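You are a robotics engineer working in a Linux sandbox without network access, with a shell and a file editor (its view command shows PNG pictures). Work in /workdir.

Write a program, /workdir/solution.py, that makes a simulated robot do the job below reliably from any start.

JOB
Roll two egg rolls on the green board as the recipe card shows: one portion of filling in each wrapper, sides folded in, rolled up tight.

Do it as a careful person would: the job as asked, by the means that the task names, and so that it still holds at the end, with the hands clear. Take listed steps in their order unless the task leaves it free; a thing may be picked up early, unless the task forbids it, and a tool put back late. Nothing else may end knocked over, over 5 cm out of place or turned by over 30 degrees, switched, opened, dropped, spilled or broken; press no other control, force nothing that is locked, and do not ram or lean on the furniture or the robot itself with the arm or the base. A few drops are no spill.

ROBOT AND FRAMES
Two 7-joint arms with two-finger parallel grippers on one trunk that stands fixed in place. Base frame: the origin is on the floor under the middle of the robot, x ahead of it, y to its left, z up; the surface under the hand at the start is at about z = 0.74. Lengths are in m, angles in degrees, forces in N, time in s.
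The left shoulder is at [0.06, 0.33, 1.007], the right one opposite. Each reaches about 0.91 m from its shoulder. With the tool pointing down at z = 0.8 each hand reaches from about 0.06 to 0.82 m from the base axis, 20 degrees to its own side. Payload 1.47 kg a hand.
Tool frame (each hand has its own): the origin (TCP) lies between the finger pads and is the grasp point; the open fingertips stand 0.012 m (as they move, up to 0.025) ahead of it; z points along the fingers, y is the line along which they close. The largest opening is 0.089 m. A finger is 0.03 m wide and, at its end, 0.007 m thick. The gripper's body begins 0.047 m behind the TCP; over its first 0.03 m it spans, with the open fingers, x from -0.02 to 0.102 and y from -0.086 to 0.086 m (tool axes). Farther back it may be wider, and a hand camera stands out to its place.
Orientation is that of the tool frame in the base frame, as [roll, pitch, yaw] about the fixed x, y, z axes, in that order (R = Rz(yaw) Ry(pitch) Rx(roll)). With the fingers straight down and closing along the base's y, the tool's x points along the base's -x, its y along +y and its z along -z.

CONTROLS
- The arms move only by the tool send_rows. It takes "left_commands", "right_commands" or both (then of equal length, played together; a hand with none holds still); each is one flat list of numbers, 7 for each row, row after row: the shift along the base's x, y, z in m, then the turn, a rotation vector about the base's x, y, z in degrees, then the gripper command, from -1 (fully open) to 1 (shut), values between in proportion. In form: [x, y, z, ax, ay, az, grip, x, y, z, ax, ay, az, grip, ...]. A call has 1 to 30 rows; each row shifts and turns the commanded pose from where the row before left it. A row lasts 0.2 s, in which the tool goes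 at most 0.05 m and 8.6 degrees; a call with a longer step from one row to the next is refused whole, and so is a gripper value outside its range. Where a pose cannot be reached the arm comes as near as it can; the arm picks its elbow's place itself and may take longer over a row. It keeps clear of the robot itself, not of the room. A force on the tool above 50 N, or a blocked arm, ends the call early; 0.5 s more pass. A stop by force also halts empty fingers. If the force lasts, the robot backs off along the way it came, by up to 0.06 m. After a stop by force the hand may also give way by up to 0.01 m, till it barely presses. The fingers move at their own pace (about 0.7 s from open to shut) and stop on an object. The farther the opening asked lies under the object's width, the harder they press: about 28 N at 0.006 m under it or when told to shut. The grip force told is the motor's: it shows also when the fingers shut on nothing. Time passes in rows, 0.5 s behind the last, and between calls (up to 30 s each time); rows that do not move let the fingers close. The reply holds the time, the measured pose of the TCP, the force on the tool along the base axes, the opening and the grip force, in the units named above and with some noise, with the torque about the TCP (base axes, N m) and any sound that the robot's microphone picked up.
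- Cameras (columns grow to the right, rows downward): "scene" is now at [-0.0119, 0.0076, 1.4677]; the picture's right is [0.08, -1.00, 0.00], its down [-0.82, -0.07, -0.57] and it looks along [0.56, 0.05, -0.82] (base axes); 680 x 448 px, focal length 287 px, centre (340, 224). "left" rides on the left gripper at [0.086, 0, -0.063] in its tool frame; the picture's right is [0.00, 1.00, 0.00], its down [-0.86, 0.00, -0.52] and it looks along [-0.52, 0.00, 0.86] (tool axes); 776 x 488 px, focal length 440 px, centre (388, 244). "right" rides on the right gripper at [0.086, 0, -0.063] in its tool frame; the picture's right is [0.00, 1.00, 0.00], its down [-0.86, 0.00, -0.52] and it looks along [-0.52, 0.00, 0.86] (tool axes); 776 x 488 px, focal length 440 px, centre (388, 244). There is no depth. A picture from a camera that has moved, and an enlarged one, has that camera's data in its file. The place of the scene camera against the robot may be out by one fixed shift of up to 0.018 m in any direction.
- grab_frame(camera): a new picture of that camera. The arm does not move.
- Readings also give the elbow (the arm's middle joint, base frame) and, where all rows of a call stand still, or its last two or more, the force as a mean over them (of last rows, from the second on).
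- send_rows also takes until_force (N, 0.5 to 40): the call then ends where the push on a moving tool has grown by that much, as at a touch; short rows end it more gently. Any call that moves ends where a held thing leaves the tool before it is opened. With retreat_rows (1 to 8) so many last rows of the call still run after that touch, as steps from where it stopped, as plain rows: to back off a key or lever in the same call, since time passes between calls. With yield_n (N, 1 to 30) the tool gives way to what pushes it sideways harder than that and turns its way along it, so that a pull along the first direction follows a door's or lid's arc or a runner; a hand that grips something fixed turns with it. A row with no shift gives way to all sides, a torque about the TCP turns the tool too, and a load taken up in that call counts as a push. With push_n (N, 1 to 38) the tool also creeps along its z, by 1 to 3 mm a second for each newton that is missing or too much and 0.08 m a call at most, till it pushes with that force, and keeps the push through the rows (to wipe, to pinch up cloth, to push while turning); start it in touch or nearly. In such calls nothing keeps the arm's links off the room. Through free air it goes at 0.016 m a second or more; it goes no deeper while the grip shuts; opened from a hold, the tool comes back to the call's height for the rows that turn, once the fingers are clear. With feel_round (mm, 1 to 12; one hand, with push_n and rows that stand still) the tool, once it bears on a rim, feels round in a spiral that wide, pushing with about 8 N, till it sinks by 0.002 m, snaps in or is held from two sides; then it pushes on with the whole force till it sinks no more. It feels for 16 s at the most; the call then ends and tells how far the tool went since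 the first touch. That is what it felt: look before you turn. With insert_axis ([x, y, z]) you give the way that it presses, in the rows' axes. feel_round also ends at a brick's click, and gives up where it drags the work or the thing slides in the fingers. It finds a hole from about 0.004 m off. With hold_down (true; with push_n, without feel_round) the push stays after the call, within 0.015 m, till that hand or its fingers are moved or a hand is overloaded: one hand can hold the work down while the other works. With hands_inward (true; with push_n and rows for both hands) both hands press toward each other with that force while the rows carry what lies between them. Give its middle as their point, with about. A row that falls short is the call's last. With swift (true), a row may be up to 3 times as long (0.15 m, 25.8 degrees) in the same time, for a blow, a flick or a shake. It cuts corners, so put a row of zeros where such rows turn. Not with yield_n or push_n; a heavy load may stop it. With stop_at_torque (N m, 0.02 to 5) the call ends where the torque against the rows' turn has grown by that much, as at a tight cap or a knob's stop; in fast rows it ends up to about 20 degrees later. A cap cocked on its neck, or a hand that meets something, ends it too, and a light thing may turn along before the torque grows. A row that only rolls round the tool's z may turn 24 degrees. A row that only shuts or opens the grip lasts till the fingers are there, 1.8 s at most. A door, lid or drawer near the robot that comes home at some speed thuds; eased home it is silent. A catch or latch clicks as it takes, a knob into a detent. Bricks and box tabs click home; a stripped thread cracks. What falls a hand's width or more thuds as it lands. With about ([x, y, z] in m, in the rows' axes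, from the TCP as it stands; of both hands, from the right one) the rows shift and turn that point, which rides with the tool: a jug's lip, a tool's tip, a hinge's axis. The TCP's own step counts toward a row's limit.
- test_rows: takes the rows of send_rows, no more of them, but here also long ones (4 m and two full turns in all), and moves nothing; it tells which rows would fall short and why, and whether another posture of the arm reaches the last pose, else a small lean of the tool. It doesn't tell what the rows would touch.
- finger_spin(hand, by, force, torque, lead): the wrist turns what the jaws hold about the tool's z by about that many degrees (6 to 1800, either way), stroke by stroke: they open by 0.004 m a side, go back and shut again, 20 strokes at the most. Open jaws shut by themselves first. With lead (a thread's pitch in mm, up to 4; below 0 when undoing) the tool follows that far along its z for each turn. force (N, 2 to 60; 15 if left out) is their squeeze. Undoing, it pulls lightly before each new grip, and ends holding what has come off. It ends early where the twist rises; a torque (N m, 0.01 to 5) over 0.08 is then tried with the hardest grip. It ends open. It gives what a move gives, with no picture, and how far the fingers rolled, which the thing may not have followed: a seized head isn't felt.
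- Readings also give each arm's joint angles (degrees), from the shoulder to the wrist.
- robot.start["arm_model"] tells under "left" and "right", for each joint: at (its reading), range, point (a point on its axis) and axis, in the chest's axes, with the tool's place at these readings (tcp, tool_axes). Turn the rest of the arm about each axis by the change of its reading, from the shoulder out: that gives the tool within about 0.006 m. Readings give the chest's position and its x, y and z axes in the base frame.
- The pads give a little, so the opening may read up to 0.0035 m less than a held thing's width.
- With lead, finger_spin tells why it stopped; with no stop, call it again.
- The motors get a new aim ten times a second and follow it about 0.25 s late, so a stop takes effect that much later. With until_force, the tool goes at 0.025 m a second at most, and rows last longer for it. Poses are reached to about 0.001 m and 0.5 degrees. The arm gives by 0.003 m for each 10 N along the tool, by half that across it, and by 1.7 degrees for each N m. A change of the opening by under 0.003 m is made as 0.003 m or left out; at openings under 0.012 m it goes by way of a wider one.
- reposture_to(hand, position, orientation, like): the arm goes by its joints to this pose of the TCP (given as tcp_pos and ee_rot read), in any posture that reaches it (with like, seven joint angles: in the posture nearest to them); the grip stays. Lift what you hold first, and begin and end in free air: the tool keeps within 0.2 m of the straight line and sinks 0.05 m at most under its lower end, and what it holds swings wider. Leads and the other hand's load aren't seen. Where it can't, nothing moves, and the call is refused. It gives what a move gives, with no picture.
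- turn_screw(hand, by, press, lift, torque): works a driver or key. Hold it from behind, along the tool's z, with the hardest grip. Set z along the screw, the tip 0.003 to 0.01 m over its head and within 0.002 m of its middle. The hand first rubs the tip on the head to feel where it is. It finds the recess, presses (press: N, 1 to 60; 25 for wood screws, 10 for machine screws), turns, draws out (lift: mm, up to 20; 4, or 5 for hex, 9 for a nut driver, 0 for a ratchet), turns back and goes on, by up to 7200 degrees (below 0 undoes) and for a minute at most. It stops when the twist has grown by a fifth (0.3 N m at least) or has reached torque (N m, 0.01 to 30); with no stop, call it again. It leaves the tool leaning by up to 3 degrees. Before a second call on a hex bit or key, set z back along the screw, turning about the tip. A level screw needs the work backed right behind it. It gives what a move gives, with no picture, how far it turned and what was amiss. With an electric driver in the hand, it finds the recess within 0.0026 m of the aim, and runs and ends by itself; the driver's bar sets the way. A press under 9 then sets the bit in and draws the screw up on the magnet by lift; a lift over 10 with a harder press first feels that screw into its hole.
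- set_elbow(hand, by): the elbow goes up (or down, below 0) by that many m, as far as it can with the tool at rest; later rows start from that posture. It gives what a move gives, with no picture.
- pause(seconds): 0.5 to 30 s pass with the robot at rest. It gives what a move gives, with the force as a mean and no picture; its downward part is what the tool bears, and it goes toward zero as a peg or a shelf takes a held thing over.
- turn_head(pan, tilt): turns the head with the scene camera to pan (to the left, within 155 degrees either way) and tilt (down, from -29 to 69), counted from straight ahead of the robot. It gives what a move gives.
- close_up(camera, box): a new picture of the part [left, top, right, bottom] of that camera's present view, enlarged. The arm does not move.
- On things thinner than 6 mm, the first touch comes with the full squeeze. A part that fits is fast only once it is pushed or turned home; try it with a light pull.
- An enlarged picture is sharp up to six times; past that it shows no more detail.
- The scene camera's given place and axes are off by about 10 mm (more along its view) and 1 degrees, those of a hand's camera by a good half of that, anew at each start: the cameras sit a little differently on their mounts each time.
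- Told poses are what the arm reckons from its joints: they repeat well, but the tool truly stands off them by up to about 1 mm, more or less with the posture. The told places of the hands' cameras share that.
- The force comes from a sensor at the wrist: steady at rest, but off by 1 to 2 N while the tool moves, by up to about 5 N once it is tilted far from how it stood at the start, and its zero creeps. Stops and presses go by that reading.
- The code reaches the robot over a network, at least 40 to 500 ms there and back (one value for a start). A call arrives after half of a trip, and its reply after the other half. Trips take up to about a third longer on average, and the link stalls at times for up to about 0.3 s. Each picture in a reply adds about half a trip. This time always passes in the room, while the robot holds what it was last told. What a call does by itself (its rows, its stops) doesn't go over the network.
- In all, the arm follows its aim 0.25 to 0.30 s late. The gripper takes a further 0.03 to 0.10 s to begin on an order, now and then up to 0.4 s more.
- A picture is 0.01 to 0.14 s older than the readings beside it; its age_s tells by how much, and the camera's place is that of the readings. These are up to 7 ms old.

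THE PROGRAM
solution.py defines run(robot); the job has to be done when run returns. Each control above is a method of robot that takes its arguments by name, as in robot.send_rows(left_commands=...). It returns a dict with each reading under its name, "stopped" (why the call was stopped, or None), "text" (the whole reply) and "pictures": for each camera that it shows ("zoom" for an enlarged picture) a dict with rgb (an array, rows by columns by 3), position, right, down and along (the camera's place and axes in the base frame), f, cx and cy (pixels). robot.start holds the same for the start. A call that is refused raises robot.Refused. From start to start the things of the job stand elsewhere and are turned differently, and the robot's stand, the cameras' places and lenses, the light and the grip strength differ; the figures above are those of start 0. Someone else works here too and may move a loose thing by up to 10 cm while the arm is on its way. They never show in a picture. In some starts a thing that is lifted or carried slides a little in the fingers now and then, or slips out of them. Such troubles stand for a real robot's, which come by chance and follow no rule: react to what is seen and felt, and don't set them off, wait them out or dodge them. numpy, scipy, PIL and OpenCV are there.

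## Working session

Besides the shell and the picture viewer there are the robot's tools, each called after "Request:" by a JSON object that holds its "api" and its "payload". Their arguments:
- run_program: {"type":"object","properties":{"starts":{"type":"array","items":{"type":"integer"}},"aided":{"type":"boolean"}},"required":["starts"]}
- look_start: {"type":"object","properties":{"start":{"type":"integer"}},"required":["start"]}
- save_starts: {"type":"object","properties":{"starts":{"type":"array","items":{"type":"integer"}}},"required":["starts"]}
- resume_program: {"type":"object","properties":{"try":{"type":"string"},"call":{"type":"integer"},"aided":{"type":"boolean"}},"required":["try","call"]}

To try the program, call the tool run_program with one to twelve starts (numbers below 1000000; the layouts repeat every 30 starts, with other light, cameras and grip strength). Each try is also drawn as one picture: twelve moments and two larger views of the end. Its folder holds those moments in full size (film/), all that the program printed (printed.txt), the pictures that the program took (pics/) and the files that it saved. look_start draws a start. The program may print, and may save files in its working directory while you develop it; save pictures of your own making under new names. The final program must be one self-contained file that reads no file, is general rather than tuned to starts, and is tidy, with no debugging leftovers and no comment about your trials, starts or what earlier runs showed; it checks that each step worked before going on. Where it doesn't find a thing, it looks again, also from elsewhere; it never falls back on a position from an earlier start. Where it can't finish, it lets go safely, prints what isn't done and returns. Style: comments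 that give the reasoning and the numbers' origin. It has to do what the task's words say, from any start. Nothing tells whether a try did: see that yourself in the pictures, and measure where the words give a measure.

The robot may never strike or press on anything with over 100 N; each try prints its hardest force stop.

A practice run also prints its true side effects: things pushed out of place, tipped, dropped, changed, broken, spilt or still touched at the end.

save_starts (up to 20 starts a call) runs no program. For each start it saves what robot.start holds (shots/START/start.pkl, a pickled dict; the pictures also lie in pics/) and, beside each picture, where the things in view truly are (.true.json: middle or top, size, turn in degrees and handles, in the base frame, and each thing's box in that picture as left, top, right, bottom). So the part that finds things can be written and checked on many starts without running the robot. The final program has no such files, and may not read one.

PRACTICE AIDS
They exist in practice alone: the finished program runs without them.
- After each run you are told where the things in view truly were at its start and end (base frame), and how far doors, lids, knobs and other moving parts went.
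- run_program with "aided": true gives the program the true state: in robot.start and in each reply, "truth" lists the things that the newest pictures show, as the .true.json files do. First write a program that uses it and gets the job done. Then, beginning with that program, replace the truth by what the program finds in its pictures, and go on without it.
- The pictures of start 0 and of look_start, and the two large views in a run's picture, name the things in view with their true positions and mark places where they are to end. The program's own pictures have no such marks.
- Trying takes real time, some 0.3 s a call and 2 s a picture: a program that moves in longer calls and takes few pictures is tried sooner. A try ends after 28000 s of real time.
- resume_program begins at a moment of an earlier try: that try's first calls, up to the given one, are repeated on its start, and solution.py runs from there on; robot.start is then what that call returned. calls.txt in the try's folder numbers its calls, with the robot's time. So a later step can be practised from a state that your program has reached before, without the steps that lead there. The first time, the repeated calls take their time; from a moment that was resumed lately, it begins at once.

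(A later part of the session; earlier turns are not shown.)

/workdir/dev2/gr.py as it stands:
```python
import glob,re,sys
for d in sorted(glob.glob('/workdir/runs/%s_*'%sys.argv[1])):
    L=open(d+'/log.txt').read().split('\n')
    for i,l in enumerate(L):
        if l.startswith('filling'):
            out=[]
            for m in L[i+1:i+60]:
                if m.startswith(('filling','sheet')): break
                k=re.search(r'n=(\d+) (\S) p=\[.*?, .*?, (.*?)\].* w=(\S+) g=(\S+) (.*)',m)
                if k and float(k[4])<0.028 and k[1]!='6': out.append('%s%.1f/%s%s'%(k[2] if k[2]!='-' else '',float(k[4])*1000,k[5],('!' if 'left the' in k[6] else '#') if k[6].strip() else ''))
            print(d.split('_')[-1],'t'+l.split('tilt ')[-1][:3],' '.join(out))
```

Request:
{"api": "run_program", "payload": {"starts": [90,91,92,93,94,95,97,99,100,101,103,104], "aided": true}}

```text
start 90: the program ran to its end; ended at 491 s after 312 calls; force stops 0; side effects: none; picture: runs/061_start90/film.png
truly, at the start (base frame, m): square wrapper middle [0.513, 0.282, 0.753], its own corners [[0.416, 0.399, 0.753], [0.396, 0.185, 0.753], [0.61, 0.165, 0.753], [0.63, 0.379, 0.753]], 100% lying open; square wrapper middle [0.489, 0.033, 0.753], its own corners [[0.392, 0.15, 0.753], [0.372, -0.064, 0.753], [0.586, -0.084, 0.753], [0.606, 0.13, 0.753]], 100% lying open; pork filling portion middle [0.545, -0.25, 0.756], turned -67.0 degrees; pork filling portion middle [0.609, -0.223, 0.756], turned -67.0 degrees; green rolling board middle [0.501, 0.157, 0.746], turned -95.0 degrees; square filling dish middle [0.577, -0.236, 0.746], turned -67.0 degrees; mini egg roll middle [0.44, -0.51, 0.757], turned 0.0 degrees
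truly, at the end (base frame, m): square wrapper middle [0.584, 0.215, 0.77], its own corners [[0.601, 0.251, 0.766], [0.605, 0.188, 0.757], [0.587, 0.209, 0.753], [0.583, 0.216, 0.753]], 14% lying open; square wrapper middle [0.578, -0.034, 0.771], its own corners [[0.601, -0.001, 0.766], [0.589, -0.067, 0.76], [0.588, -0.034, 0.753], [0.586, -0.026, 0.753]], 13% lying open; pork filling portion middle [0.588, 0.216, 0.772], turned -77.0 degrees; mini egg roll middle [0.44, -0.51, 0.757], turned 0.0 degrees; mini egg roll middle [0.44, -0.562, 0.757], turned 0.0 degrees; mini egg roll middle [0.44, -0.614, 0.757], turned 0.0 degrees; mini egg roll middle [0.44, -0.666, 0.757], turned 0.0 degrees; small baking sheet middle [0.5, -0.588, 0.745], turned -90.0 degrees; mini egg roll middle [0.56, -0.51, 0.757], turned 0.0 degrees; mini egg roll middle [0.56, -0.562, 0.757], turned 0.0 degrees; mini egg roll middle [0.56, -0.614, 0.757], turned 0.0 degrees; mini egg roll middle [0.56, -0.666, 0.757], turned 0.0 degrees

start 91: the program ran to its end; ended at 538 s after 296 calls; force stops 1, the hardest at 50 N; side effects: none; picture: runs/061_start91/film.png
truly, at the start (base frame, m): square wrapper middle [0.609, 0.299, 0.753], its own corners [[0.51, 0.414, 0.753], [0.494, 0.2, 0.753], [0.709, 0.184, 0.753], [0.724, 0.399, 0.753]], 100% lying open; square wrapper middle [0.591, 0.05, 0.753], its own corners [[0.492, 0.165, 0.753], [0.476, -0.05, 0.753], [0.691, -0.065, 0.753], [0.706, 0.149, 0.753]], 100% lying open; pork filling portion middle [0.604, -0.251, 0.756], turned -98.0 degrees; pork filling portion middle [0.673, -0.26, 0.756], turned -98.0 degrees; green rolling board middle [0.6, 0.175, 0.746], turned -94.0 degrees; mini egg roll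 middle [0.54, -0.614, 0.757], turned 0.0 degrees; mini egg roll middle [0.54, -0.562, 0.757], turned 0.0 degrees; mini egg roll middle [0.54, -0.666, 0.757], turned 0.0 degrees; mini egg roll middle [0.54, -0.51, 0.757], turned 0.0 degrees; rack leg middle [0.53, -0.8, 0.783], turned -90.0 degrees; small baking sheet middle [0.6, -0.588, 0.745], turned -90.0 degrees; rack leg middle [0.53, -0.84, 0.783], turned -90.0 degrees; mini egg roll middle [0.66, -0.614, 0.757], turned 0.0 degrees; leg block middle [0.53, -0.86, 0.75], turned -90.0 degrees; mini egg roll middle [0.66, -0.562, 0.757], turned 0.0 degrees; mini egg roll middle [0.66, -0.666, 0.757], turned 0.0 degrees
truly, at the end (base frame, m): square wrapper middle [0.694, 0.311, 0.771], its own corners [[0.706, 0.35, 0.772], [0.726, 0.248, 0.757], [0.705, 0.315, 0.754], [0.705, 0.317, 0.755]], 13% lying open; square wrapper middle [0.604, -0.001, 0.763], its own corners [[0.611, 0.072, 0.778], [0.588, -0.061, 0.776], [0.669, -0.022, 0.756], [0.675, -0.005, 0.76]], 31% lying open; pork filling portion middle [0.804, -0.025, 0.752], turned -101.0 degrees; mini egg roll middle [0.54, -0.51, 0.757], turned 0.0 degrees; mini egg roll middle [0.54, -0.562, 0.757], turned 0.0 degrees; mini egg roll middle [0.54, -0.614, 0.757], turned 0.0 degrees; mini egg roll middle [0.54, -0.666, 0.757], turned 0.0 degrees; small baking sheet middle [0.6, -0.588, 0.745], turned -90.0 degrees; rack leg middle [0.53, -0.8, 0.783], turned -90.0 degrees
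Not done: the right roll: the left arm met something: stopped in row 2 (left hand): the force on the tool passed its limit at 50 N (the readings are from after the stop); the commanded pose is now the measured one

start 92: the program ran to its end; ended at 544 s after 297 calls; force stops 0; side effects: none; picture: runs/061_start92/film.png
truly, at the start (base frame, m): square wrapper middle [0.566, 0.341, 0.753], its own corners [[0.456, 0.447, 0.753], [0.46, 0.232, 0.753], [0.675, 0.236, 0.753], [0.671, 0.451, 0.753]], 100% lying open; square wrapper middle [0.57, 0.091, 0.753], its own corners [[0.461, 0.197, 0.753], [0.465, -0.018, 0.753], [0.68, -0.014, 0.753], [0.676, 0.201, 0.753]], 100% lying open; pork filling portion middle [0.496, -0.154, 0.756], turned -91.0 degrees; pork filling portion middle [0.566, -0.156, 0.756], turned -91.0 degrees; square filling dish middle [0.531, -0.155, 0.746], turned -91.0 degrees; green rolling board middle [0.568, 0.216, 0.746], turned -89.0 degrees; mini egg roll middle [0.49, -0.41, 0.757], turned 0.0 degrees; mini egg roll middle [0.61, -0.41, 0.757], turned 0.0 degrees; mini egg roll middle [0.49, -0.462, 0.757], turned 0.0 degrees
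truly, at the end (base frame, m): square wrapper middle [0.648, 0.366, 0.772], its own corners [[0.639, 0.416, 0.757], [0.67, 0.324, 0.759], [0.645, 0.377, 0.753], [0.642, 0.379, 0.754]], 13% lying open; square wrapper middle [0.651, 0.044, 0.77], its own corners [[0.673, 0.077, 0.766], [0.661, -0.019, 0.753], [0.655, 0.052, 0.753], [0.648, 0.076, 0.754]], 14% lying open; mini egg roll middle [0.49, -0.514, 0.757], turned 0.0 degrees; mini egg roll middle [0.49, -0.566, 0.757], turned 0.0 degrees; mini egg roll middle [0.49, -0.462, 0.757], turned 0.0 degrees; rack leg middle [0.48, -0.7, 0.783], turned -90.0 degrees; mini egg roll middle [0.49, -0.41, 0.757], turned 0.0 degrees; rack leg middle [0.48, -0.74, 0.783], turned -90.0 degrees; small baking sheet middle [0.55, -0.488, 0.745], turned -90.0 degrees; leg block middle [0.48, -0.76, 0.75], turned -90.0 degrees; mini egg roll middle [0.61, -0.514, 0.757], turned 0.0 degrees; mini egg roll middle [0.61, -0.566, 0.757], turned 0.0 degrees; mini egg roll middle [0.61, -0.462, 0.757], turned 0.0 degrees; mini egg roll middle [0.61, -0.41, 0.757], turned 0.0 degrees

start 93: the program ran to its end; ended at 599 s after 324 calls; force stops 0; side effects: none; picture: runs/061_start93/film.png
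truly, at the start (base frame, m): square wrapper middle [0.618, 0.304, 0.753], its own corners [[0.522, 0.422, 0.753], [0.5, 0.208, 0.753], [0.714, 0.186, 0.753], [0.735, 0.4, 0.753]], 100% lying open; square wrapper middle [0.593, 0.055, 0.753], its own corners [[0.497, 0.173, 0.753], [0.475, -0.041, 0.753], [0.689, -0.062, 0.753], [0.711, 0.152, 0.753]], 100% lying open; pork filling portion middle [0.544, -0.242, 0.756], turned -59.0 degrees; pork filling portion middle [0.604, -0.207, 0.756], turned -59.0 degrees; square filling dish middle [0.574, -0.225, 0.746], turned -59.0 degrees; green rolling board middle [0.605, 0.18, 0.746], turned -96.0 degrees; mini egg roll middle [0.54, -0.46, 0.757], turned 0.0 degrees; mini egg roll middle [0.54, -0.512, 0.757], turned 0.0 degrees
truly, at the end (base frame, m): square wrapper middle [0.688, 0.312, 0.772], its own corners [[0.682, 0.34, 0.791], [0.723, 0.248, 0.769], [0.701, 0.319, 0.755], [0.698, 0.323, 0.754]], 15% lying open; square wrapper middle [0.684, -0.004, 0.772], its own corners [[0.708, 0.017, 0.764], [0.68, -0.074, 0.758], [0.689, -0.002, 0.753], [0.682, 0.023, 0.754]], 14% lying open; mini egg roll middle [0.54, -0.512, 0.757], turned 0.0 degrees; mini egg roll middle [0.54, -0.564, 0.757], turned 0.0 degrees; mini egg roll middle [0.54, -0.46, 0.757], turned 0.0 degrees; mini egg roll middle [0.54, -0.616, 0.757], turned 0.0 degrees; rack leg middle [0.53, -0.75, 0.783], turned -90.0 degrees; small baking sheet middle [0.6, -0.538, 0.745], turned -90.0 degrees; rack leg middle [0.53, -0.79, 0.783], turned -90.0 degrees

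start 94: the program ran to its end; ended at 584 s after 326 calls; force stops 0; side effects: none; picture: runs/061_start94/film.png
truly, at the start (base frame, m): square wrapper middle [0.59, 0.209, 0.753], its own corners [[0.49, 0.323, 0.753], [0.476, 0.109, 0.753], [0.69, 0.094, 0.753], [0.705, 0.309, 0.753]], 100% lying open; square wrapper middle [0.574, -0.041, 0.753], its own corners [[0.474, 0.074, 0.753], [0.459, -0.141, 0.753], [0.674, -0.155, 0.753], [0.688, 0.059, 0.753]], 100% lying open; pork filling portion middle [0.585, -0.306, 0.756], turned -74.0 degrees; pork filling portion middle [0.652, -0.286, 0.756], turned -74.0 degrees; green rolling board middle [0.582, 0.084, 0.746], turned -94.0 degrees; square filling dish middle [0.619, -0.296, 0.746], turned -74.0 degrees
truly, at the end (base frame, m): square wrapper middle [0.68, 0.215, 0.77], its own corners [[0.693, 0.257, 0.77], [0.683, 0.146, 0.758], [0.676, 0.204, 0.753], [0.673, 0.228, 0.754]], 15% lying open; square wrapper middle [0.647, -0.054, 0.771], its own corners [[0.669, -0.019, 0.776], [0.661, -0.122, 0.764], [0.66, -0.055, 0.755], [0.659, -0.052, 0.755]], 13% lying open; mini egg roll middle [0.54, -0.56, 0.757], turned 0.0 degrees; mini egg roll middle [0.54, -0.612, 0.757], turned 0.0 degrees; mini egg roll middle [0.54, -0.664, 0.757], turned 0.0 degrees; mini egg roll middle [0.54, -0.716, 0.757], turned 0.0 degrees; small baking sheet middle [0.6, -0.638, 0.745], turned -90.0 degrees

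start 95: the program ran to its end; ended at 147 s after 67 calls; force stops 0; side effects: none; picture: runs/061_start95/film.png
truly, at the start (base frame, m): square wrapper middle [0.566, 0.349, 0.753], its own corners [[0.462, 0.46, 0.753], [0.456, 0.245, 0.753], [0.671, 0.238, 0.753], [0.677, 0.453, 0.753]], 100% lying open; square wrapper middle [0.559, 0.099, 0.753], its own corners [[0.455, 0.21, 0.753], [0.448, -0.005, 0.753], [0.663, -0.011, 0.753], [0.67, 0.203, 0.753]], 100% lying open; pork filling portion middle [0.538, -0.165, 0.756], turned -112.0 degrees; pork filling portion middle [0.603, -0.191, 0.756], turned -112.0 degrees; square filling dish middle [0.571, -0.178, 0.746], turned -112.0 degrees; green rolling board middle [0.563, 0.224, 0.746], turned -92.0 degrees; mini egg roll middle [0.54, -0.46, 0.757], turned 0.0 degrees
truly, at the end (base frame, m): square wrapper middle [0.566, 0.349, 0.753], its own corners [[0.462, 0.46, 0.753], [0.456, 0.245, 0.753], [0.671, 0.238, 0.753], [0.677, 0.453, 0.753]], 100% lying open; square wrapper middle [0.559, 0.099, 0.753], its own corners [[0.455, 0.21, 0.753], [0.448, -0.005, 0.753], [0.663, -0.011, 0.753], [0.67, 0.203, 0.753]], 100% lying open; pork filling portion middle [0.517, 0.165, 0.766], turned -96.0 degrees; pork filling portion middle [0.48, 0.099, 0.765], turned -91.0 degrees; mini egg roll middle [0.54, -0.512, 0.757], turned 0.0 degrees; mini egg roll middle [0.54, -0.564, 0.757], turned 0.0 degrees; mini egg roll middle [0.54, -0.46, 0.757], turned 0.0 degrees; mini egg roll middle [0.54, -0.616, 0.757], turned 0.0 degrees; small baking sheet middle [0.6, -0.538, 0.745], turned -90.0 degrees
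Not done: no filling in sight

start 97: the program ran to its end; ended at 351 s after 169 calls; force stops 0; side effects: none; picture: runs/061_start97/film.png
truly, at the start (base frame, m): square wrapper middle [0.482, 0.239, 0.753], its own corners [[0.375, 0.348, 0.753], [0.373, 0.133, 0.753], [0.588, 0.13, 0.753], [0.59, 0.345, 0.753]], 100% lying open; square wrapper middle [0.479, -0.011, 0.753], its own corners [[0.373, 0.098, 0.753], [0.371, -0.117, 0.753], [0.586, -0.12, 0.753], [0.588, 0.095, 0.753]], 100% lying open; pork filling portion middle [0.499, -0.268, 0.756], turned -78.0 degrees; pork filling portion middle [0.568, -0.253, 0.756], turned -78.0 degrees; green rolling board middle [0.481, 0.114, 0.746], turned -91.0 degrees; square filling dish middle [0.534, -0.261, 0.746], turned -78.0 degrees; mini egg roll middle [0.39, -0.51, 0.757], turned 0.0 degrees; mini egg roll middle [0.51, -0.51, 0.757], turned 0.0 degrees; recipe card middle [0.783, 0.137, 0.873], turned -86.0 degrees; mini egg roll middle [0.39, -0.562, 0.757], turned 0.0 degrees; mini egg roll middle [0.51, -0.562, 0.757], turned 0.0 degrees; small baking sheet middle [0.45, -0.588, 0.745], turned -90.0 degrees; mini egg roll middle [0.39, -0.614, 0.757], turned 0.0 degrees; mini egg roll middle [0.51, -0.614, 0.757], turned 0.0 degrees
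truly, at the end (base frame, m): square wrapper middle [0.482, 0.239, 0.753], its own corners [[0.375, 0.348, 0.753], [0.373, 0.133, 0.753], [0.588, 0.13, 0.753], [0.59, 0.345, 0.753]], 100% lying open; square wrapper middle [0.479, -0.011, 0.753], its own corners [[0.373, 0.098, 0.753], [0.371, -0.117, 0.753], [0.586, -0.12, 0.753], [0.588, 0.095, 0.753]], 100% lying open; pork filling portion middle [0.499, -0.268, 0.756], turned -78.0 degrees; pork filling portion middle [0.402, 0.239, 0.765], turned -92.0 degrees; mini egg roll middle [0.39, -0.51, 0.757], turned 0.0 degrees; mini egg roll middle [0.39, -0.562, 0.757], turned 0.0 degrees; mini egg roll middle [0.39, -0.614, 0.757], turned 0.0 degrees; mini egg roll middle [0.39, -0.666, 0.757], turned 0.0 degrees; small baking sheet middle [0.45, -0.588, 0.745], turned -90.0 degrees; mini egg roll middle [0.51, -0.51, 0.757], turned 0.0 degrees; mini egg roll middle [0.51, -0.562, 0.757], turned 0.0 degrees; mini egg roll middle [0.51, -0.614, 0.757], turned 0.0 degrees; rack leg middle [0.38, -0.8, 0.783], turned -90.0 degrees; mini egg roll middle [0.51, -0.666, 0.757], turned 0.0 degrees; rack leg middle [0.38, -0.84, 0.783], turned -90.0 degrees; leg block middle [0.38, -0.86, 0.75], turned -90.0 degrees
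Not done: the filling would not stay in its place

start 99: the program ran to its end; ended at 680 s after 373 calls; force stops 0; side effects: none; picture: runs/061_start99/film.png
truly, at the start (base frame, m): square wrapper middle [0.516, 0.345, 0.753], its own corners [[0.425, 0.467, 0.753], [0.394, 0.255, 0.753], [0.607, 0.223, 0.753], [0.638, 0.436, 0.753]], 100% lying open; square wrapper middle [0.48, 0.098, 0.753], its own corners [[0.389, 0.22, 0.753], [0.358, 0.007, 0.753], [0.57, -0.024, 0.753], [0.602, 0.189, 0.753]], 100% lying open; pork filling portion middle [0.513, -0.214, 0.756], turned -110.0 degrees; pork filling portion middle [0.579, -0.238, 0.756], turned -110.0 degrees; green rolling board middle [0.498, 0.222, 0.746], turned -98.0 degrees; square filling dish middle [0.546, -0.226, 0.746], turned -110.0 degrees; recipe card middle [0.828, 0.166, 0.873], turned -83.0 degrees; mini egg roll middle [0.44, -0.46, 0.757], turned 0.0 degrees; mini egg roll middle [0.56, -0.46, 0.757], turned 0.0 degrees
truly, at the end (base frame, m): square wrapper middle [0.602, 0.246, 0.773], its own corners [[0.597, 0.275, 0.756], [0.619, 0.195, 0.757], [0.575, 0.231, 0.768], [0.574, 0.238, 0.768]], 16% lying open; square wrapper middle [0.557, 0.041, 0.771], its own corners [[0.579, 0.076, 0.775], [0.549, -0.028, 0.768], [0.555, 0.042, 0.753], [0.55, 0.045, 0.753]], 14% lying open; pork filling portion middle [0.604, 0.244, 0.771], turned -67.0 degrees; mini egg roll middle [0.44, -0.512, 0.757], turned 0.0 degrees; mini egg roll middle [0.44, -0.564, 0.757], turned 0.0 degrees; mini egg roll middle [0.44, -0.46, 0.757], turned 0.0 degrees; mini egg roll middle [0.44, -0.616, 0.757], turned 0.0 degrees; small baking sheet middle [0.5, -0.538, 0.745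], turned -90.0 degrees; rack leg middle [0.43, -0.79, 0.783], turned -90.0 degrees; mini egg roll middle [0.56, -0.512, 0.757], turned 0.0 degrees; mini egg roll middle [0.56, -0.564, 0.757], turned 0.0 degrees; mini egg roll middle [0.56, -0.46, 0.757], turned 0.0 degrees; mini egg roll middle [0.56, -0.616, 0.757], turned 0.0 degrees; leg block middle [0.43, -0.81, 0.75], turned -90.0 degrees

start 100: the program ran to its end; ended at 537 s after 300 calls; force stops 0; side effects: none; picture: runs/061_start100/film.png
truly, at the start (base frame, m): square wrapper middle [0.398, 0.272, 0.753], its own corners [[0.299, 0.388, 0.753], [0.283, 0.173, 0.753], [0.497, 0.156, 0.753], [0.514, 0.371, 0.753]], 100% lying open; square wrapper middle [0.379, 0.023, 0.753], its own corners [[0.28, 0.138, 0.753], [0.263, -0.076, 0.753], [0.477, -0.093, 0.753], [0.494, 0.122, 0.753]], 100% lying open; pork filling portion middle [0.452, -0.261, 0.756], turned -84.0 degrees; pork filling portion middle [0.522, -0.254, 0.756], turned -84.0 degrees; green rolling board middle [0.388, 0.147, 0.746], turned -94.0 degrees; recipe card middle [0.693, 0.191, 0.873], turned -86.0 degrees; square filling dish middle [0.487, -0.257, 0.746], turned -84.0 degrees
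truly, at the end (base frame, m): square wrapper middle [0.484, 0.26, 0.77], its own corners [[0.489, 0.301, 0.773], [0.521, 0.209, 0.764], [0.505, 0.263, 0.755], [0.505, 0.266, 0.755]], 13% lying open; square wrapper middle [0.456, -0.028, 0.773], its own corners [[0.471, 0.011, 0.758], [0.459, -0.069, 0.758], [0.457, -0.03, 0.753], [0.456, -0.027, 0.753]], 12% lying open; pork filling portion middle [0.488, 0.259, 0.774], turned -68.0 degrees; mini egg roll middle [0.34, -0.51, 0.757], turned 0.0 degrees; mini egg roll middle [0.34, -0.562, 0.757], turned 0.0 degrees; mini egg roll middle [0.34, -0.614, 0.757], turned 0.0 degrees; mini egg roll middle [0.34, -0.666, 0.757], turned 0.0 degrees; small baking sheet middle [0.4, -0.588, 0.745], turned -90.0 degrees; mini egg roll middle [0.46, -0.51, 0.757], turned 0.0 degrees; mini egg roll middle [0.46, -0.562, 0.757], turned 0.0 degrees; mini egg roll middle [0.46, -0.614, 0.757], turned 0.0 degrees; mini egg roll middle [0.46, -0.666, 0.757], turned 0.0 degrees; leg block middle [0.33, -0.86, 0.75], turned -90.0 degrees; square filling dish middle [0.487, -0.257, 0.746], turned -84.0 degrees

start 101: the program ran to its end; ended at 529 s after 260 calls; force stops 0; side effects: none; picture: runs/061_start101/film.png
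truly, at the start (base frame, m): square wrapper middle [0.516, 0.208, 0.753], its own corners [[0.398, 0.303, 0.753], [0.421, 0.089, 0.753], [0.634, 0.112, 0.753], [0.612, 0.326, 0.753]], 100% lying open; square wrapper middle [0.542, -0.041, 0.753], its own corners [[0.424, 0.055, 0.753], [0.447, -0.159, 0.753], [0.661, -0.137, 0.753], [0.638, 0.077, 0.753]], 100% lying open; pork filling portion middle [0.483, -0.33, 0.756], turned -68.0 degrees; pork filling portion middle [0.548, -0.304, 0.756], turned -68.0 degrees; green rolling board middle [0.529, 0.083, 0.746], turned -84.0 degrees; square filling dish middle [0.516, -0.317, 0.746], turned -68.0 degrees
truly, at the end (base frame, m): square wrapper middle [0.603, 0.208, 0.772], its own corners [[0.611, 0.231, 0.759], [0.628, 0.163, 0.761], [0.607, 0.203, 0.753], [0.605, 0.206, 0.753]], 13% lying open; square wrapper middle [0.617, -0.049, 0.77], its own corners [[0.636, -0.012, 0.777], [0.632, -0.092, 0.767], [0.632, -0.047, 0.755], [0.63, -0.044, 0.755]], 13% lying open; pork filling portion middle [0.607, 0.213, 0.773], turned -78.0 degrees; mini egg roll middle [0.49, -0.56, 0.757], turned 0.0 degrees; mini egg roll middle [0.49, -0.612, 0.757], turned 0.0 degrees; mini egg roll middle [0.49, -0.664, 0.757], turned 0.0 degrees; mini egg roll middle [0.49, -0.716, 0.757], turned 0.0 degrees; small baking sheet middle [0.55, -0.638, 0.745], turned -90.0 degrees; square filling dish middle [0.516, -0.317, 0.746], turned -68.0 degrees; mini egg roll middle [0.61, -0.56, 0.757], turned 0.0 degrees; mini egg roll middle [0.61, -0.612, 0.757], turned 0.0 degrees

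start 103: the program ran to its end; ended at 666 s after 344 calls; force stops 0; side effects: none; picture: runs/061_start103/film.png
truly, at the start (base frame, m): square wrapper middle [0.377, 0.298, 0.753], its own corners [[0.253, 0.386, 0.753], [0.29, 0.174, 0.753], [0.501, 0.211, 0.753], [0.465, 0.422, 0.753]], 100% lying open; square wrapper middle [0.42, 0.052, 0.753], its own corners [[0.296, 0.139, 0.753], [0.332, -0.072, 0.753], [0.544, -0.036, 0.753], [0.507, 0.176, 0.753]], 100% lying open; pork filling portion middle [0.419, -0.268, 0.756], turned -100.0 degrees; pork filling portion middle [0.488, -0.28, 0.756], turned -100.0 degrees; square filling dish middle [0.454, -0.274, 0.746], turned -100.0 degrees; green rolling board middle [0.399, 0.175, 0.746], turned -80.0 degrees; recipe card middle [0.705, 0.061, 0.873], turned -90.0 degrees; mini egg roll middle [0.46, -0.51, 0.757], turned 0.0 degrees; mini egg roll middle [0.46, -0.562, 0.757], turned 0.0 degrees; mini egg roll middle [0.34, -0.51, 0.757], turned 0.0 degrees
truly, at the end (base frame, m): square wrapper middle [0.449, 0.341, 0.772], its own corners [[0.442, 0.378, 0.77], [0.512, 0.292, 0.753], [0.441, 0.351, 0.753], [0.437, 0.353, 0.753]], 15% lying open; square wrapper middle [0.409, -0.012, 0.758], its own corners [[0.318, 0.057, 0.776], [0.334, -0.035, 0.786], [0.478, -0.115, 0.741], [0.516, 0.081, 0.753]], 69% lying open; pork filling portion middle [0.459, 0.337, 0.774], turned -43.0 degrees; pork filling portion middle [0.372, 0.003, 0.766], turned -142.0 degrees; mini egg roll middle [0.34, -0.51, 0.757], turned 0.0 degrees; mini egg roll middle [0.34, -0.562, 0.757], turned 0.0 degrees; mini egg roll middle [0.34, -0.614, 0.757], turned 0.0 degrees; mini egg roll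 middle [0.34, -0.666, 0.757], turned 0.0 degrees; small baking sheet middle [0.4, -0.588, 0.745], turned -90.0 degrees; mini egg roll middle [0.46, -0.51, 0.757], turned 0.0 degrees; mini egg roll middle [0.46, -0.562, 0.757], turned 0.0 degrees; mini egg roll middle [0.46, -0.614, 0.757], turned 0.0 degrees; mini egg roll middle [0.46, -0.666, 0.757], turned 0.0 degrees; square filling dish middle [0.454, -0.274, 0.746], turned -100.0 degrees; leg block middle [0.33, -0.86, 0.75], turned -90.0 degrees
Not done: the right roll: stroke limit

start 104: the program ran to its end; ended at 710 s after 356 calls; force stops 0; side effects: none; picture: runs/061_start104/film.png
truly, at the start (base frame, m): square wrapper middle [0.422, 0.339, 0.753], its own corners [[0.308, 0.44, 0.753], [0.322, 0.225, 0.753], [0.536, 0.239, 0.753], [0.523, 0.453, 0.753]], 100% lying open; square wrapper middle [0.438, 0.09, 0.753], its own corners [[0.324, 0.19, 0.753], [0.338, -0.024, 0.753], [0.552, -0.011, 0.753], [0.539, 0.204, 0.753]], 100% lying open; pork filling portion middle [0.487, -0.207, 0.756], turned -59.0 degrees; pork filling portion middle [0.547, -0.17, 0.756], turned -59.0 degrees; recipe card middle [0.74, 0.281, 0.873], turned -94.0 degrees; green rolling board middle [0.43, 0.214, 0.746], turned -86.0 degrees; square filling dish middle [0.517, -0.188, 0.746], turned -59.0 degrees
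truly, at the end (base frame, m): square wrapper middle [0.505, 0.324, 0.769], its own corners [[0.511, 0.345, 0.775], [0.545, 0.277, 0.771], [0.536, 0.331, 0.758], [0.531, 0.332, 0.76]], 14% lying open; square wrapper middle [0.547, 0.052, 0.772], its own corners [[0.55, 0.067, 0.758], [0.548, -0.02, 0.757], [0.546, 0.045, 0.753], [0.529, 0.074, 0.753]], 15% lying open; pork filling portion middle [0.505, 0.324, 0.775], turned -61.0 degrees; mini egg roll middle [0.39, -0.512, 0.757], turned 0.0 degrees; mini egg roll middle [0.39, -0.564, 0.757], turned 0.0 degrees; mini egg roll middle [0.39, -0.46, 0.757], turned 0.0 degrees; mini egg roll middle [0.39, -0.616, 0.757], turned 0.0 degrees; small baking sheet middle [0.45, -0.538, 0.745], turned -90.0 degrees; mini egg roll middle [0.51, -0.512, 0.757], turned 0.0 degrees; mini egg roll middle [0.51, -0.564, 0.757], turned 0.0 degrees; mini egg roll middle [0.51, -0.46, 0.757], turned 0.0 degrees; mini egg roll middle [0.51, -0.616, 0.757], turned 0.0 degrees; green rolling board middle [0.43, 0.214, 0.746], turned -86.0 degrees
Not done: the left roll: stroke limit
```

```bash
cd /workdir/dev2; python3 an.py 061 | cut -c1-150 | sed 's/ |tilt.*|c/ |c/'; python3 gr.py 061 | grep -v "^start97" | awk 'NF>2' | tr '\n' ';' | cut -c1-3000
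```

```text
start90 R flip (12 15) second (11 14) pace 0.005 lane l -> R02 L212 W104 fc187 sk-1 t0
    c0 1 mu 19 2 7 27 |c 54 Fmin 7 -> R03 L163 W115 fc137 sk2 t158
    c0 -1 mu -4 -11 -11 42 |c 59 Fmin 8 ABORT -> R04 L117 W118 fc94 sk1 t1
    c0 -1 mu 7 8 -7 37 |c 57 Fmin 8 ABORT -> R05 L103 W118 fc80 sk2 t33
    c0 3 mu 25 -18 16 34 17 |c 70 Fmin 10 -> R06 L49 W120 fc24 sk1 t158
    c0 0 mu -1 5 -17 |c 29 Fmin 8 -> R07 L49 W120 fc22 sk-1 t159
    c0 -5 mu -8 -11 -15 |c 25 Fmin 8 -> R08 L55 W120 fc4 sk-4 t120

start90 L flip (8 15) second (18 18) pace 0.002 lane r -> L02 L211 W104 fc186 sk-3 t0
    c0 1 mu 20 8 0 19 |c 53 Fmin 10 -> L03 L158 W124 fc130 sk4 t178
    c0 1 mu -5 -7 -12 34 10 |c 65 Fmin 9 -> L04 L101 W120 fc79 sk-1 t19
    c0 -2 mu 0 6 -13 36 11 |c 66 Fmin 10 -> L05 L51 W124 fc23 sk2 t165
    c0 -1 mu 1 -5 -7 |c 30 Fmin 9 -> L06 L60 W122 fc-4 sk2 t143

start91 R flip (12 15) second (18 18) pace 0.005 lane l -> R02 L212 W104 fc185 sk-1 t0
    c0 -1 mu 11 8 8 21 |c 55 Fmin 11 -> R03 L162 W131 fc134 sk-6 t131
    c0 -1 mu 10 -17 18 20 -17 |c 64 Fmin 8 -> R04 L160 W129 fc108 sk-0 t28
 -> R05 L164 W131 fc109 sk5 t28
    c0 3 mu -5 2 -1 24 0 |c 67 Fmin 5 -> R06 L138 W136 fc39 sk2 t3
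    c0 0 mu -9 -16 12 42 |c 48 Fmin 9 -> R07 L108 W139 
 lane l -> R08 L114 W140 
    c0 -99 mu 16 |c -99 Fmin 10 ABORT
start91 L flip (8 15) second (11 14) pace 0.002 lane l -> L02 L212 W104 fc185 sk-3 t0
    c0 -1 mu 15 19 -5 26 |c 59 Fmin 10 -> L03 L156 W124 fc127 sk3 t171
    c0 0 mu 4 6 4 22 22 |c 65 Fmin 11 -> L04 L92 W132 fc68 sk2 t42
    c0 -2 mu 17 -2 0 30 10 |c 66 Fmin 10 -> L05 L54 W132 fc9 sk-1 t143
  !! Not done: the right roll: the left arm met something: stopped in row 2 (left hand): the force on the tool passed its limit at 50 N (the readings 

start92 R flip (12 15) second (11 14) pace 0.002 lane l -> R02 L212 W104 fc184 sk0 t0
    c0 0 mu 10 14 -4 35 |c 56 Fmin 1 -> R03 L158 W125 fc131 sk5 t179
    c0 -1 mu -11 3 -8 23 22 |c 62 Fmin 10 -> R04 L102 W126 fc76 sk-0 t2
    c0 -2 mu 5 7 -2 14 15 |c 66 Fmin 10 -> R05 L48 W131 fc21 sk1 t159
    c0 -2 mu -15 -6 23 |c 25 Fmin 10 -> R06 L54 W132 fc-3 sk1 t152

start92 L flip (8 15) second (18 18) pace 0.005 lane l -> L02 L212 W104 fc185 sk0 t0
    c0 0 mu 12 8 9 36 |c 56 Fmin 10 -> L03 L166 W122 fc136 sk1 t155
    c0 1 mu -8 -19 -18 8 -3 |c 69 Fmin 7 -> L04 L110 W122 fc86 sk-0 t26
    c0 -3 mu 15 5 5 37 39 |c 80 Fmin 7 -> L05 L82 W124 fc61 sk-0 t116
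 lane l -> L06 L85 W124 fc62 sk-1 t116
    c0 -2 mu -12 20 -6 5 6 |c 64 Fmin 9 -> L07 L56 W132 fc-4 sk-3 t41

start93 R flip (8 15) second (18 18) pace 0.005 lane l -> R02 L211 W104 fc185 sk-2 t0
    c0 -1 mu 15 10 -3 40 |c 58 Fmin 10 -> R03 L157 W128 fc132 sk-1 t158
    c0 -4 mu -3 -12 -10 11 9 |c 60 Fmin 7 -> R04 L109 W125 fc85 sk0 t10
    c0 -18 mu -12 1 4 28 38 |c 49 Fmin 11 -> R05 L100 W127 fc76 sk1 t28
    c0 0 mu 6 -13 6 22 19 |c 66 Fmin 10 -> R06 L47 W132 fc19 sk-1 t160
    c0 -2 mu -9 -8 -2 |c 25 Fmin 10 -> R07 L54 W132 fc-5 sk-2 t106

start93 L flip (12 15) second (11 14) pace 0.002 lane l -> L02 L211 W104 fc185 sk-1 t0
    c0 0 mu 14 13 -14 25 |c 57 Fmin 8 -> L03 L163 W126 fc130 sk5 t165
    c0 4 mu 6 0 6 23 24 |c 68 Fmin 8 -> L04 L124 W122 fc92 sk3 t25
    c0 8 mu 16 19 -15 40 |c 62 Fmin 7 ABORT -> L05 L77 W129 fc50 sk1 t150
    c0 2 mu 0 29 38 |c 40 Fmin 11 ABORT -> L06 L73 W133 fc50 sk1 t141
 lane l -> L07 L73 W131 fc50 sk1 t139
    c0 3 mu -17 20 12 25 |c 45 Fmin 11 -> L08 L54 W134 fc13 sk2 t141

start94 R flip (8 15) second (11 14) pace 0.002 lane l -> R02 L211 W104 fc184 sk-2 t0
    c0 1 mu 17 11 2 19 |c 56 Fmin 11 -> R03 L154 W124 fc129 sk0 t178
    c0 -2 mu -1 6 -11 38 |c 54 Fmin 9 ABORT -> R04 L105 W122 fc81 sk0 t3
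    c0 0 mu -4 -5 13 4 13 |c 63 Fmin 11 -> R05 L47 W128 fc27 sk0 t173
    c0 -3 mu -19 16 -9 |c 25 Fmin 9 -> R06 L49 W128 fc10 sk0 t157

start94 L flip (12 15) second (18 18) pace 0.005 lane l -> L02 L212 W104 fc185 sk-1 t1
    c0 0 mu 11 2 3 26 |c 55 Fmin 9 -> L03 L158 W135 fc133 sk-7 t144
    c0 -3 mu 1 -15 6 4 -6 |c 61 Fmin 7 -> L04 L145 W127 fc111 sk-5 t72
 -> L05 L145 W128 fc111 sk-5 t72
    c0 6 mu -12 11 2 -12 0 |c 67 Fmin 7 -> L06 L88 W134 fc62 sk1 t117
    c0 -1 mu -5 18 33 41 |c 62 Fmin 5 ABORT -> L07 L76 W142 fc54 sk-0 t142
 lane l -> L08 L78 W142 fc54 sk0 t141
    c0 4 mu -10 20 7 -39 |c 61 Fmin 4 -> L09 L57 W130 fc-11 sk-1 t35
  !! Not done: no filling in sight
  !! Not done: the filling would not stay in its place

start99 R flip (12 15) second (11 14) pace 0.005 lane r -> R02 L210 W104 fc185 sk-1 t0
    c0 0 mu 8 5 2 29 |c 55 Fmin 9 -> R03 L158 W129 fc131 sk-7 t153
    c0 -1 mu 0 -23 -10 39 |c 61 Fmin 6 ABORT -> R04 L120 W123 fc91 sk-3 t10
    c0 2 mu -10 1 -9 42 |c 55 Fmin 8 ABORT -> R05 L78 W131 fc52 sk-3 t130
 lane l -> R06 L84 W131 fc58 sk-3 t115
    c0 0 mu 0 17 2 40 |c 61 Fmin 4 ABORT -> R07 L72 W132 fc46 sk0 t137
 lane l -> R08 L73 W134 fc48 sk0 t136
    c0 4 mu -14 37 |c 19 Fmin 10 ABORT -> R09 L73 W134 fc45 sk1 t136
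    c0 -3 mu -25 31 -12 -12 |c 49 Fmin 5 -> R10 L57 W131 fc-8 sk-4 t61

start99 L flip (8 15) second (18 18) pace 0.002 lane r -> L02 L210 W104 fc185 sk-3 t0
    c0 1 mu 18 15 13 18 |c 55 Fmin 12 -> L03 L156 W122 fc131 sk1 t178
    c0 -3 mu -18 -3 -17 18 8 |c 62 Fmin 9 -> L04 L96 W120 fc74 sk0 t36
    c0 -4 mu 19 -7 3 30 11 |c 64 Fmin 11 -> L05 L46 W123 fc21 sk3 t167
    c0 -3 mu 0 3 2 |c 23 Fmin 8 -> L06 L48 W124 fc11 sk3 t145
    c0 -7 mu -1 -1 9 |c 19 Fmin 9 -> L07 L62 W121 fc-13 sk5 t138
    c0 -8 mu 13 -2 0 |c 18 Fmin 9 -> L08 L65 W122 fc-31 sk1 t85

start100 R flip (12 15) second (18 18) pace 0.005 lane l -> R02 L212 W104 fc188 sk-2 t0
    c0 0 mu 14 4 -5 44 |c 58 Fmin 10 -> R03 L164 W122 fc139 sk-1 t155
 lane l -> R04 L164 W122 fc139 sk-1 t155
    c0 -4 mu -8 -15 0 17 10 |c 59 Fmin 3 -> R05 L112 W120 fc90 sk-0 t17
    c0 -6 mu 0 6 -7 36 37 |c 76 Fmin 6 -> R06 L86 W122 fc64 sk1 t107
 lane l -> R07 L84 W122 fc64 sk1 t106
    c0 -3 mu -19 14 16 16 -2 |c 55 Fmin 7 -> R08 L48 W124 fc21 sk-2 t140
    c0 -3 mu 4 -5 -10 |c 26 Fmin 5 -> R09 L52 W124 fc-6 sk-1 t67

start100 L flip (8 15) second (11 14) pace 0.002 lane r -> L02 L207 W104 fc188 sk-5 t0
    c0 2 mu 14 17 2 18 |c 55 Fmin 10 -> L03 L162 W119 fc135 sk3 t180
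    c0 2 mu 0 5 4 36 23 |c 67 Fmin 10 -> L04 L103 W124 fc81 sk2 t27
    c0 -1 mu 4 -3 15 34 9 |c 67 Fmin 10 -> L05 L53 W126 fc18 sk2 t152

start101 R flip (8 15) second (18 18) pace 0.002 lane l -> R02 L211 W104 fc184 sk-4 t0
    c0 0 mu 13 20 -2 22 |c 55 Fmin 11 -> R03 L155 W122 fc129 sk4 t177
    c0 -1 mu -4 -3 -19 28 1 |c 64 Fmin 9 -> R04 L95 W121 fc71 sk1 t21
    c0 -1 mu -6 9 -5 30 20 |c 68 Fmin 9 -> R05 L53 W122 fc12 sk-1 t178

start101 L flip (12 15) second (11 14) pace 0.005 lane r -> L02 L210 W104 fc185 sk0 t0
    c0 1 mu 16 4 -11 38 |c 57 Fmin 10 -> L03 L161 W122 fc135 sk-4 t164
    c0 1 mu -1 -8 5 25 19 |c 68 Fmin 11 -> L04 L92 W122 fc70 sk-2 t56
    c0 0 mu 0 6 7 22 3 |c 66 Fmin 10 -> L05 L48 W125 fc21 sk0 t163
    c0 0 mu -2 -9 -9 |c 28 Fmin 8 -> L06 L52 W128 fc-3 sk1 t101

start103 R flip (12 15) second (18 18) pace 0.002 lane l -> R02 L212 W133 fc169 sk5 t0
 -> R03 L210 W136 fc169 sk5 t0
    c0 -1 mu 2 7 13 35 |c 52 Fmin 4 -> R04 L209 W140 fc145 sk-13 t143
    c0 -1 mu -13 31 12 12 |c 46 Fmin 8 -> R05 L184 W136 fc137 sk-20 t150
 lane l -> R06 L184 W136 fc138 sk-22 t148
    c0 -12 mu 14 16 43 |c 10 Fmin 4 ABORT -> R07 L182 W144 fc120 sk-59 t149
    c0 -24 mu 10 |c -24 Fmin 0 ABORT -> R08 L189 W140 fc125 sk-49 t149
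    c0 -27 mu 10 |c -27 Fmin 0 ABORT -> R09 L189 W136 fc127 sk-50 t150
    c0 -33 mu -6 |c -33 Fmin 9 ABORT -> R10 L187 W136 fc126 sk-45 t149

start103 L flip (8 15) second (11 14) pace 0.005 lane r -> L02 L212 W104 fc185 sk-1 t0
    c0 0 mu 19 10 5 24 |c 54 Fmin 9 -> L03 L165 W134 fc137 sk-8 t165
    c0 0 mu 1 2 8 42 |c 61 Fmin 8 ABORT -> L04 L121 W128 fc92 sk-4 t9
    c0 3 mu -2 -2 -16 36 37 |c 80 Fmin 10 -> L05 L84 W144 fc59 sk-4 t116
 lane r -> L06 L86 W143 fc61 sk-5 t111
    c0 -1 mu -1 20 32 39 |c 59 Fmin 10 ABORT -> L07 L78 W146 fc54 sk-2 t121
 lane r -> L08 L83 W145 fc58 sk-5 t113
    c0 2 mu 1 27 20 3 0 |c 63 Fmin 11 -> L09 L55 W144 fc-3 sk1 t78
  !! Not done: the right roll: stroke limit

start104 R flip (8 15) second (18 18) pace 0.002 lane l -> R02 L211 W104 fc186 sk-2 t0
    c0 1 mu 13 12 -16 31 |c 56 Fmin 9 -> R03 L163 W124 fc130 sk-5 t157
    c0 4 mu 9 -10 -3 19 14 |c 66 Fmin 7 -> R04 L110 W124 fc85 sk-2 t17
    c0 -1 mu 0 3 16 35 25 |c 69 Fmin 6 -> R05 L111 W128 fc93 sk-1 t25
 -> R06 L120 W128 fc93 sk-1 t25
    c0 8 mu 13 20 -11 42 |c 62 Fmin 7 ABORT -> R07 L83 W137 fc60 sk-2 t109
    c0 -1 mu -6 11 10 6 -8 |c 62 Fmin 10 -> R08 L50 W130 fc16 sk-1 t102
    c0 1 mu 10 -32 7 |c 30 Fmin 5 -> R09 L58 W130 fc-15 sk-1 t30

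start104 L flip (12 15) second (11 14) pace 0.005 lane r -> L02 L212 W103 fc187 sk-1 t1
    c0 3 mu 24 6 -10 40 |c 59 Fmin 11 -> L03 L163 W115 fc138 sk-4 t167
    c0 -2 mu 9 7 -17 42 |c 58 Fmin 8 ABORT -> L04 L113 W120 fc87 sk-1 t3
    c0 1 mu 5 0 -8 37 22 |c 71 Fmin 9 -> L05 L66 W125 fc45 sk1 t158
    c0 -44 mu -10 27 20 33 |c 1 Fmin 9 -> L06 L75 W121 fc82 sk4 t9
 -> L07 L101 W126 fc82 sk4 t9
 -> L08 L105 W126 fc82 sk-1 t9
    c0 3 mu 14 3 9 37 23 |c 74 Fmin 11 -> L09 L54 W125 fc32 sk2 t169
    c0 0 mu 2 3 -14 |c 34 Fmin 9 -> L10 L53 W124 fc28 sk2 t170
  !! Not done: the left roll: stroke limit
start100 t0 26.9/0.9 26.9/0.8 U26.9/1.0;start100 t0 26.5/7.6 27.2/1.5 27.2/0.7 U27.2/0.2;start101 t0 27.2/0.6 26.9/0.9 26.4/1.2 U26.4/0.9;start101 t1 26.4/2.0 25.9/1.0 U25.9/1.2;start103 t0 27.3/1.0 27.3/1.0 U27.3/0.9;start103 t1 26.9/1.1 26.9/0.8 U26.9/1.1;start104 t0 26.3/2.2 25.9/1.5 U25.9/1.4;start104 t0 27.4/0.6 24.4/16.7 26.6/0.1! 25.5/1.5 25.5/1.0 U25.5/0.9;start104 t1 27.4/1.0 27.4/0.7 U27.4/0.6;start90 t0 26.5/7.2 27.3/2.0! 26.9/0.9 U26.9/1.1;start90 t0 26.9/1.3 26.9/1.3 U26.9/0.7;start90 t1 26.9/1.0 26.9/0.5 U26.9/0.9;start91 t0 26.3/2.7 26.3/2.1 U26.3/1.9;start91 t0 26.3/1.7 26.3/1.5 U26.3/1.8;start91 t1 27.4/0.9 27.4/1.5 U27.4/0.6;start92 t0 26.5/1.8 26.5/1.4 U26.5/1.4;start92 t0 27.3/1.0 27.3/1.1 U27.3/1.0;start92 t1 27.3/0.2 25.5/5.1 26.8/1.0! 26.5/0.5 U26.5/0.1;start93 t0 27.3/1.2 27.3/1.3 U27.3/0.4;start93 t0 27.3/0.9 27.3/0.9 U27.3/0.6;start93 t1 27.3/0.8 27.3/0.6 U27.3/1.3;start94 t0 26.8/1.8 26.8/0.9 U26.8/1.7;start94 t0 27.1/1.0 27.1/0.8 U27.1/0.9;start94 t1 27.6/0.6 26.4/6.4 26.0/0.0! 25.6/1.1 25.6/1.6 U25.6/1.5;start94 t0 27.1/0.2 26.0/1.1 26.0/0.8 U26.0/0.9;start95 t0 27.2/1.0 26.7/0.0! U26.7/0.1;start95 t1 27.2/1.0 26.7/1.7 U26.7/0.9;start99 t0 26.4/2.1 26.0/1.4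 U26.4/1.6;start99 t0 27.2/1.0 26.8/1.1 U26.8/1.4;start99 t1 26.8/0.1! 26.4/0.8 26.4/1.0 U26.4/0.6;start99 t0 27.2/1.1 26.8/0.3 U26.8/0.5;
```

```bash
cd /workdir/runs; grep -v "^   \." 061_start95/log.txt | cut -c1-140; echo; grep -v "^   \." 061_start97/log.txt | cut -c1-140 | head -30; tail -22 061_start97/log.txt | cut -c1-170
```

```text
calibrated #9 miss 0.0006 z 0.7520 err [-0.0, -0.0013] mount [-0.0002, -0.0019, 0.0031, -0.0025, 0.0022, 0.0013]
calibrated #16 miss 0.0005 z 0.7520 err [-0.0012, -0.0008] mount [-0.0034, 0.0015, -0.0051, -0.0008, -0.0026, 0.0001]
sheet #19 miss 0.0006 z 0.7520 err [0.0001, -0.0018]
filling #21 err [-0.0018, -0.0017] yawerr 0.1 tilt 0
grip #25 w 0.0272 g 1.0
sheet #32 miss 0.0005 z 0.7520 err [0.0001, -0.0003]
filling #35 err [-0.0008, 0.0001] yawerr 0.1 tilt 1
filling #37 err [-0.0017, -0.0008] yawerr -1.2 tilt 1
grip #41 w 0.0272 g 1.0

calibrated #9 miss 0.0006 z 0.7520 err [-0.0014, -0.0] mount [0.0007, 0.0044, -0.013, 0.0006, 0.0029, 0.0007]
calibrated #16 miss 0.0007 z 0.7520 err [-0.0002, -0.0002] mount [-0.0025, 0.0017, 0.0098, 0.0015, -0.0011, 0.0006]
sheet #19 miss 0.0005 z 0.7520 err [-0.0014, -0.0005]
filling #22 err [-0.0003, 0.0012] yawerr -1.3 tilt 0
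grip #26 w 0.0269 g 0.8
sheet #33 miss 0.0005 z 0.7520 err [-0.0015, -0.0]
placed #33 err [-0.003, -0.0008] yawerr -1.4 tilt 0 off [0.0035, 0.004] skew 0.0
filling #35 err [-0.001, -0.0013] yawerr -1.4 tilt 0
grip #39 w 0.0269 g 1.2
sheet #45 miss 0.0005 z 0.7520 err [-0.0015, 0.0005]
placed #45 err [-0.0026, -0.0013] yawerr -2.3 tilt 0 off [0.0031, -0.001] skew 0.9
filling #47 err [-0.0011, -0.0018] yawerr -2.3 tilt 0
grip #51 w 0.0269 g 0.6
grip #52 w 0.0265 g 1.4
sheet #58 miss 0.0005 z 0.7520 err [-0.0015, -0.0002]
placed #58 err [-0.003, -0.0009] yawerr -0.5 tilt 0 off [0.0035, -0.001] skew 0.0
filling #60 err [-0.001, -0.0019] yawerr -0.5 tilt 0
grip #64 w 0.0273 g 0.9
sheet #70 miss 0.0005 z 0.7520 err [-0.0014, -0.0017]
placed #70 err [-0.0035, -0.0005] yawerr -1.3 tilt 0 off [0.0031, -0.002] skew 0.9
filling #72 err [-0.0015, -0.001] yawerr -1.3 tilt 0
grip #76 w 0.0273 g 1.5
sheet #82 miss 0.0005 z 0.7520 err [-0.0014, -0.0002]
placed #82 err [-0.0029, -0.001] yawerr -1.4 tilt 0 off [0.0035, 0.002] skew 0.0
filling #84 err [-0.0019, -0.0015] yawerr -1.4 tilt 0
grip #88 w 0.0273 g 0.6
grip #89 w 0.0269 g 1.5
sheet #95 miss 0.0006 z 0.7520 err [-0.0016, -0.0019]
placed #95 err [-0.0036, -0.001] yawerr -1.3 tilt 0 off [0.0031, -0.0025] skew 0.9
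filling #97 err [-0.0016, -0.0015] yawerr -1.3 tilt 0
grip #151 w 0.0265 g 0.9
   .152 t=314.2 l n=5 - p=[0.403, 0.241, 0.8135] F=[-0.2, 0.1, -0.6] w=0.0265 g=0.1  
   .153 t=318.0 l n=16 U p=[0.4026, 0.2406, 0.7816] F=[-0.3, 0.5, -0.4] w=0.0265 g=0.5  
   .154 t=319.8 l n=3 - p=[0.4027, 0.2406, 0.7817] F=[-0.3, 0.4, -0.1] w=0.0451 g=0.1  
   .155 t=321.0 l n=3 - p=[0.4024, 0.2415, 0.8423] F=[-0.1, 0.4, -0.1] w=0.0451 g=0.1  
   .156 t=325.0 l n=17 - p=[0.4767, 0.2396, 0.968] F=[0.2, 1.0, -1.1] w=0.0888 g=0.1  
sheet #157 miss 0.0005 z 0.7520 err [-0.0015, -0.0002]
placed #157 err [-0.0035, -0.0011] yawerr -1.4 tilt 0 off [0.003, -0.001] skew 0.0
   .158 t=328.7 l n=15 - p=[0.405, 0.2397, 0.8639] F=[0.0, 0.4, -0.2] w=0.0888 g=0.0  
filling #159 err [-0.002, -0.0016] yawerr -1.4 tilt 0
   .160 t=330.1 l n=3 - p=[0.4042, 0.2393, 0.8133] F=[0.0, 0.3, -0.2] w=0.0481 g=0.1  
   .161 t=334.1 l n=17 U p=[0.4043, 0.2392, 0.7812] F=[-0.2, 0.4, -0.2] w=0.0481 g=0.0  
   .162 t=335.3 l n=2 - p=[0.4043, 0.2393, 0.7813] F=[-0.1, 0.5, -0.4] w=0.0359 g=0.0  
   .163 t=336.9 l n=3 - p=[0.4041, 0.2393, 0.7813] F=[-0.4, 0.2, 0.0] w=0.0273 g=0.2  
grip #163 w 0.0273 g 0.2
   .164 t=338.3 l n=3 - p=[0.4041, 0.2392, 0.7814] F=[-0.3, 0.5, 0.0] w=0.0265 g=0.9  
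grip #164 w 0.0265 g 0.9
   .165 t=339.9 l n=5 - p=[0.4029, 0.2401, 0.8132] F=[-0.2, 0.2, -1.0] w=0.0265 g=0.9  
   .166 t=343.7 l n=16 U p=[0.4027, 0.2399, 0.7818] F=[-0.1, 0.2, -0.7] w=0.0265 g=0.5  
   .167 t=345.1 l n=3 - p=[0.4027, 0.2399, 0.7818] F=[-0.2, 0.3, -0.1] w=0.0447 g=0.1  
   .168 t=346.5 l n=4 - p=[0.4024, 0.2405, 0.8414] F=[-0.4, 0.1, -0.4] w=0.0447 g=0.0  
   .169 t=350.9 l n=19 - p=[0.2698, 0.5296, 1.021] F=[-0.1, 0.3, -0.2] w=0.0888 g=0.0  
```

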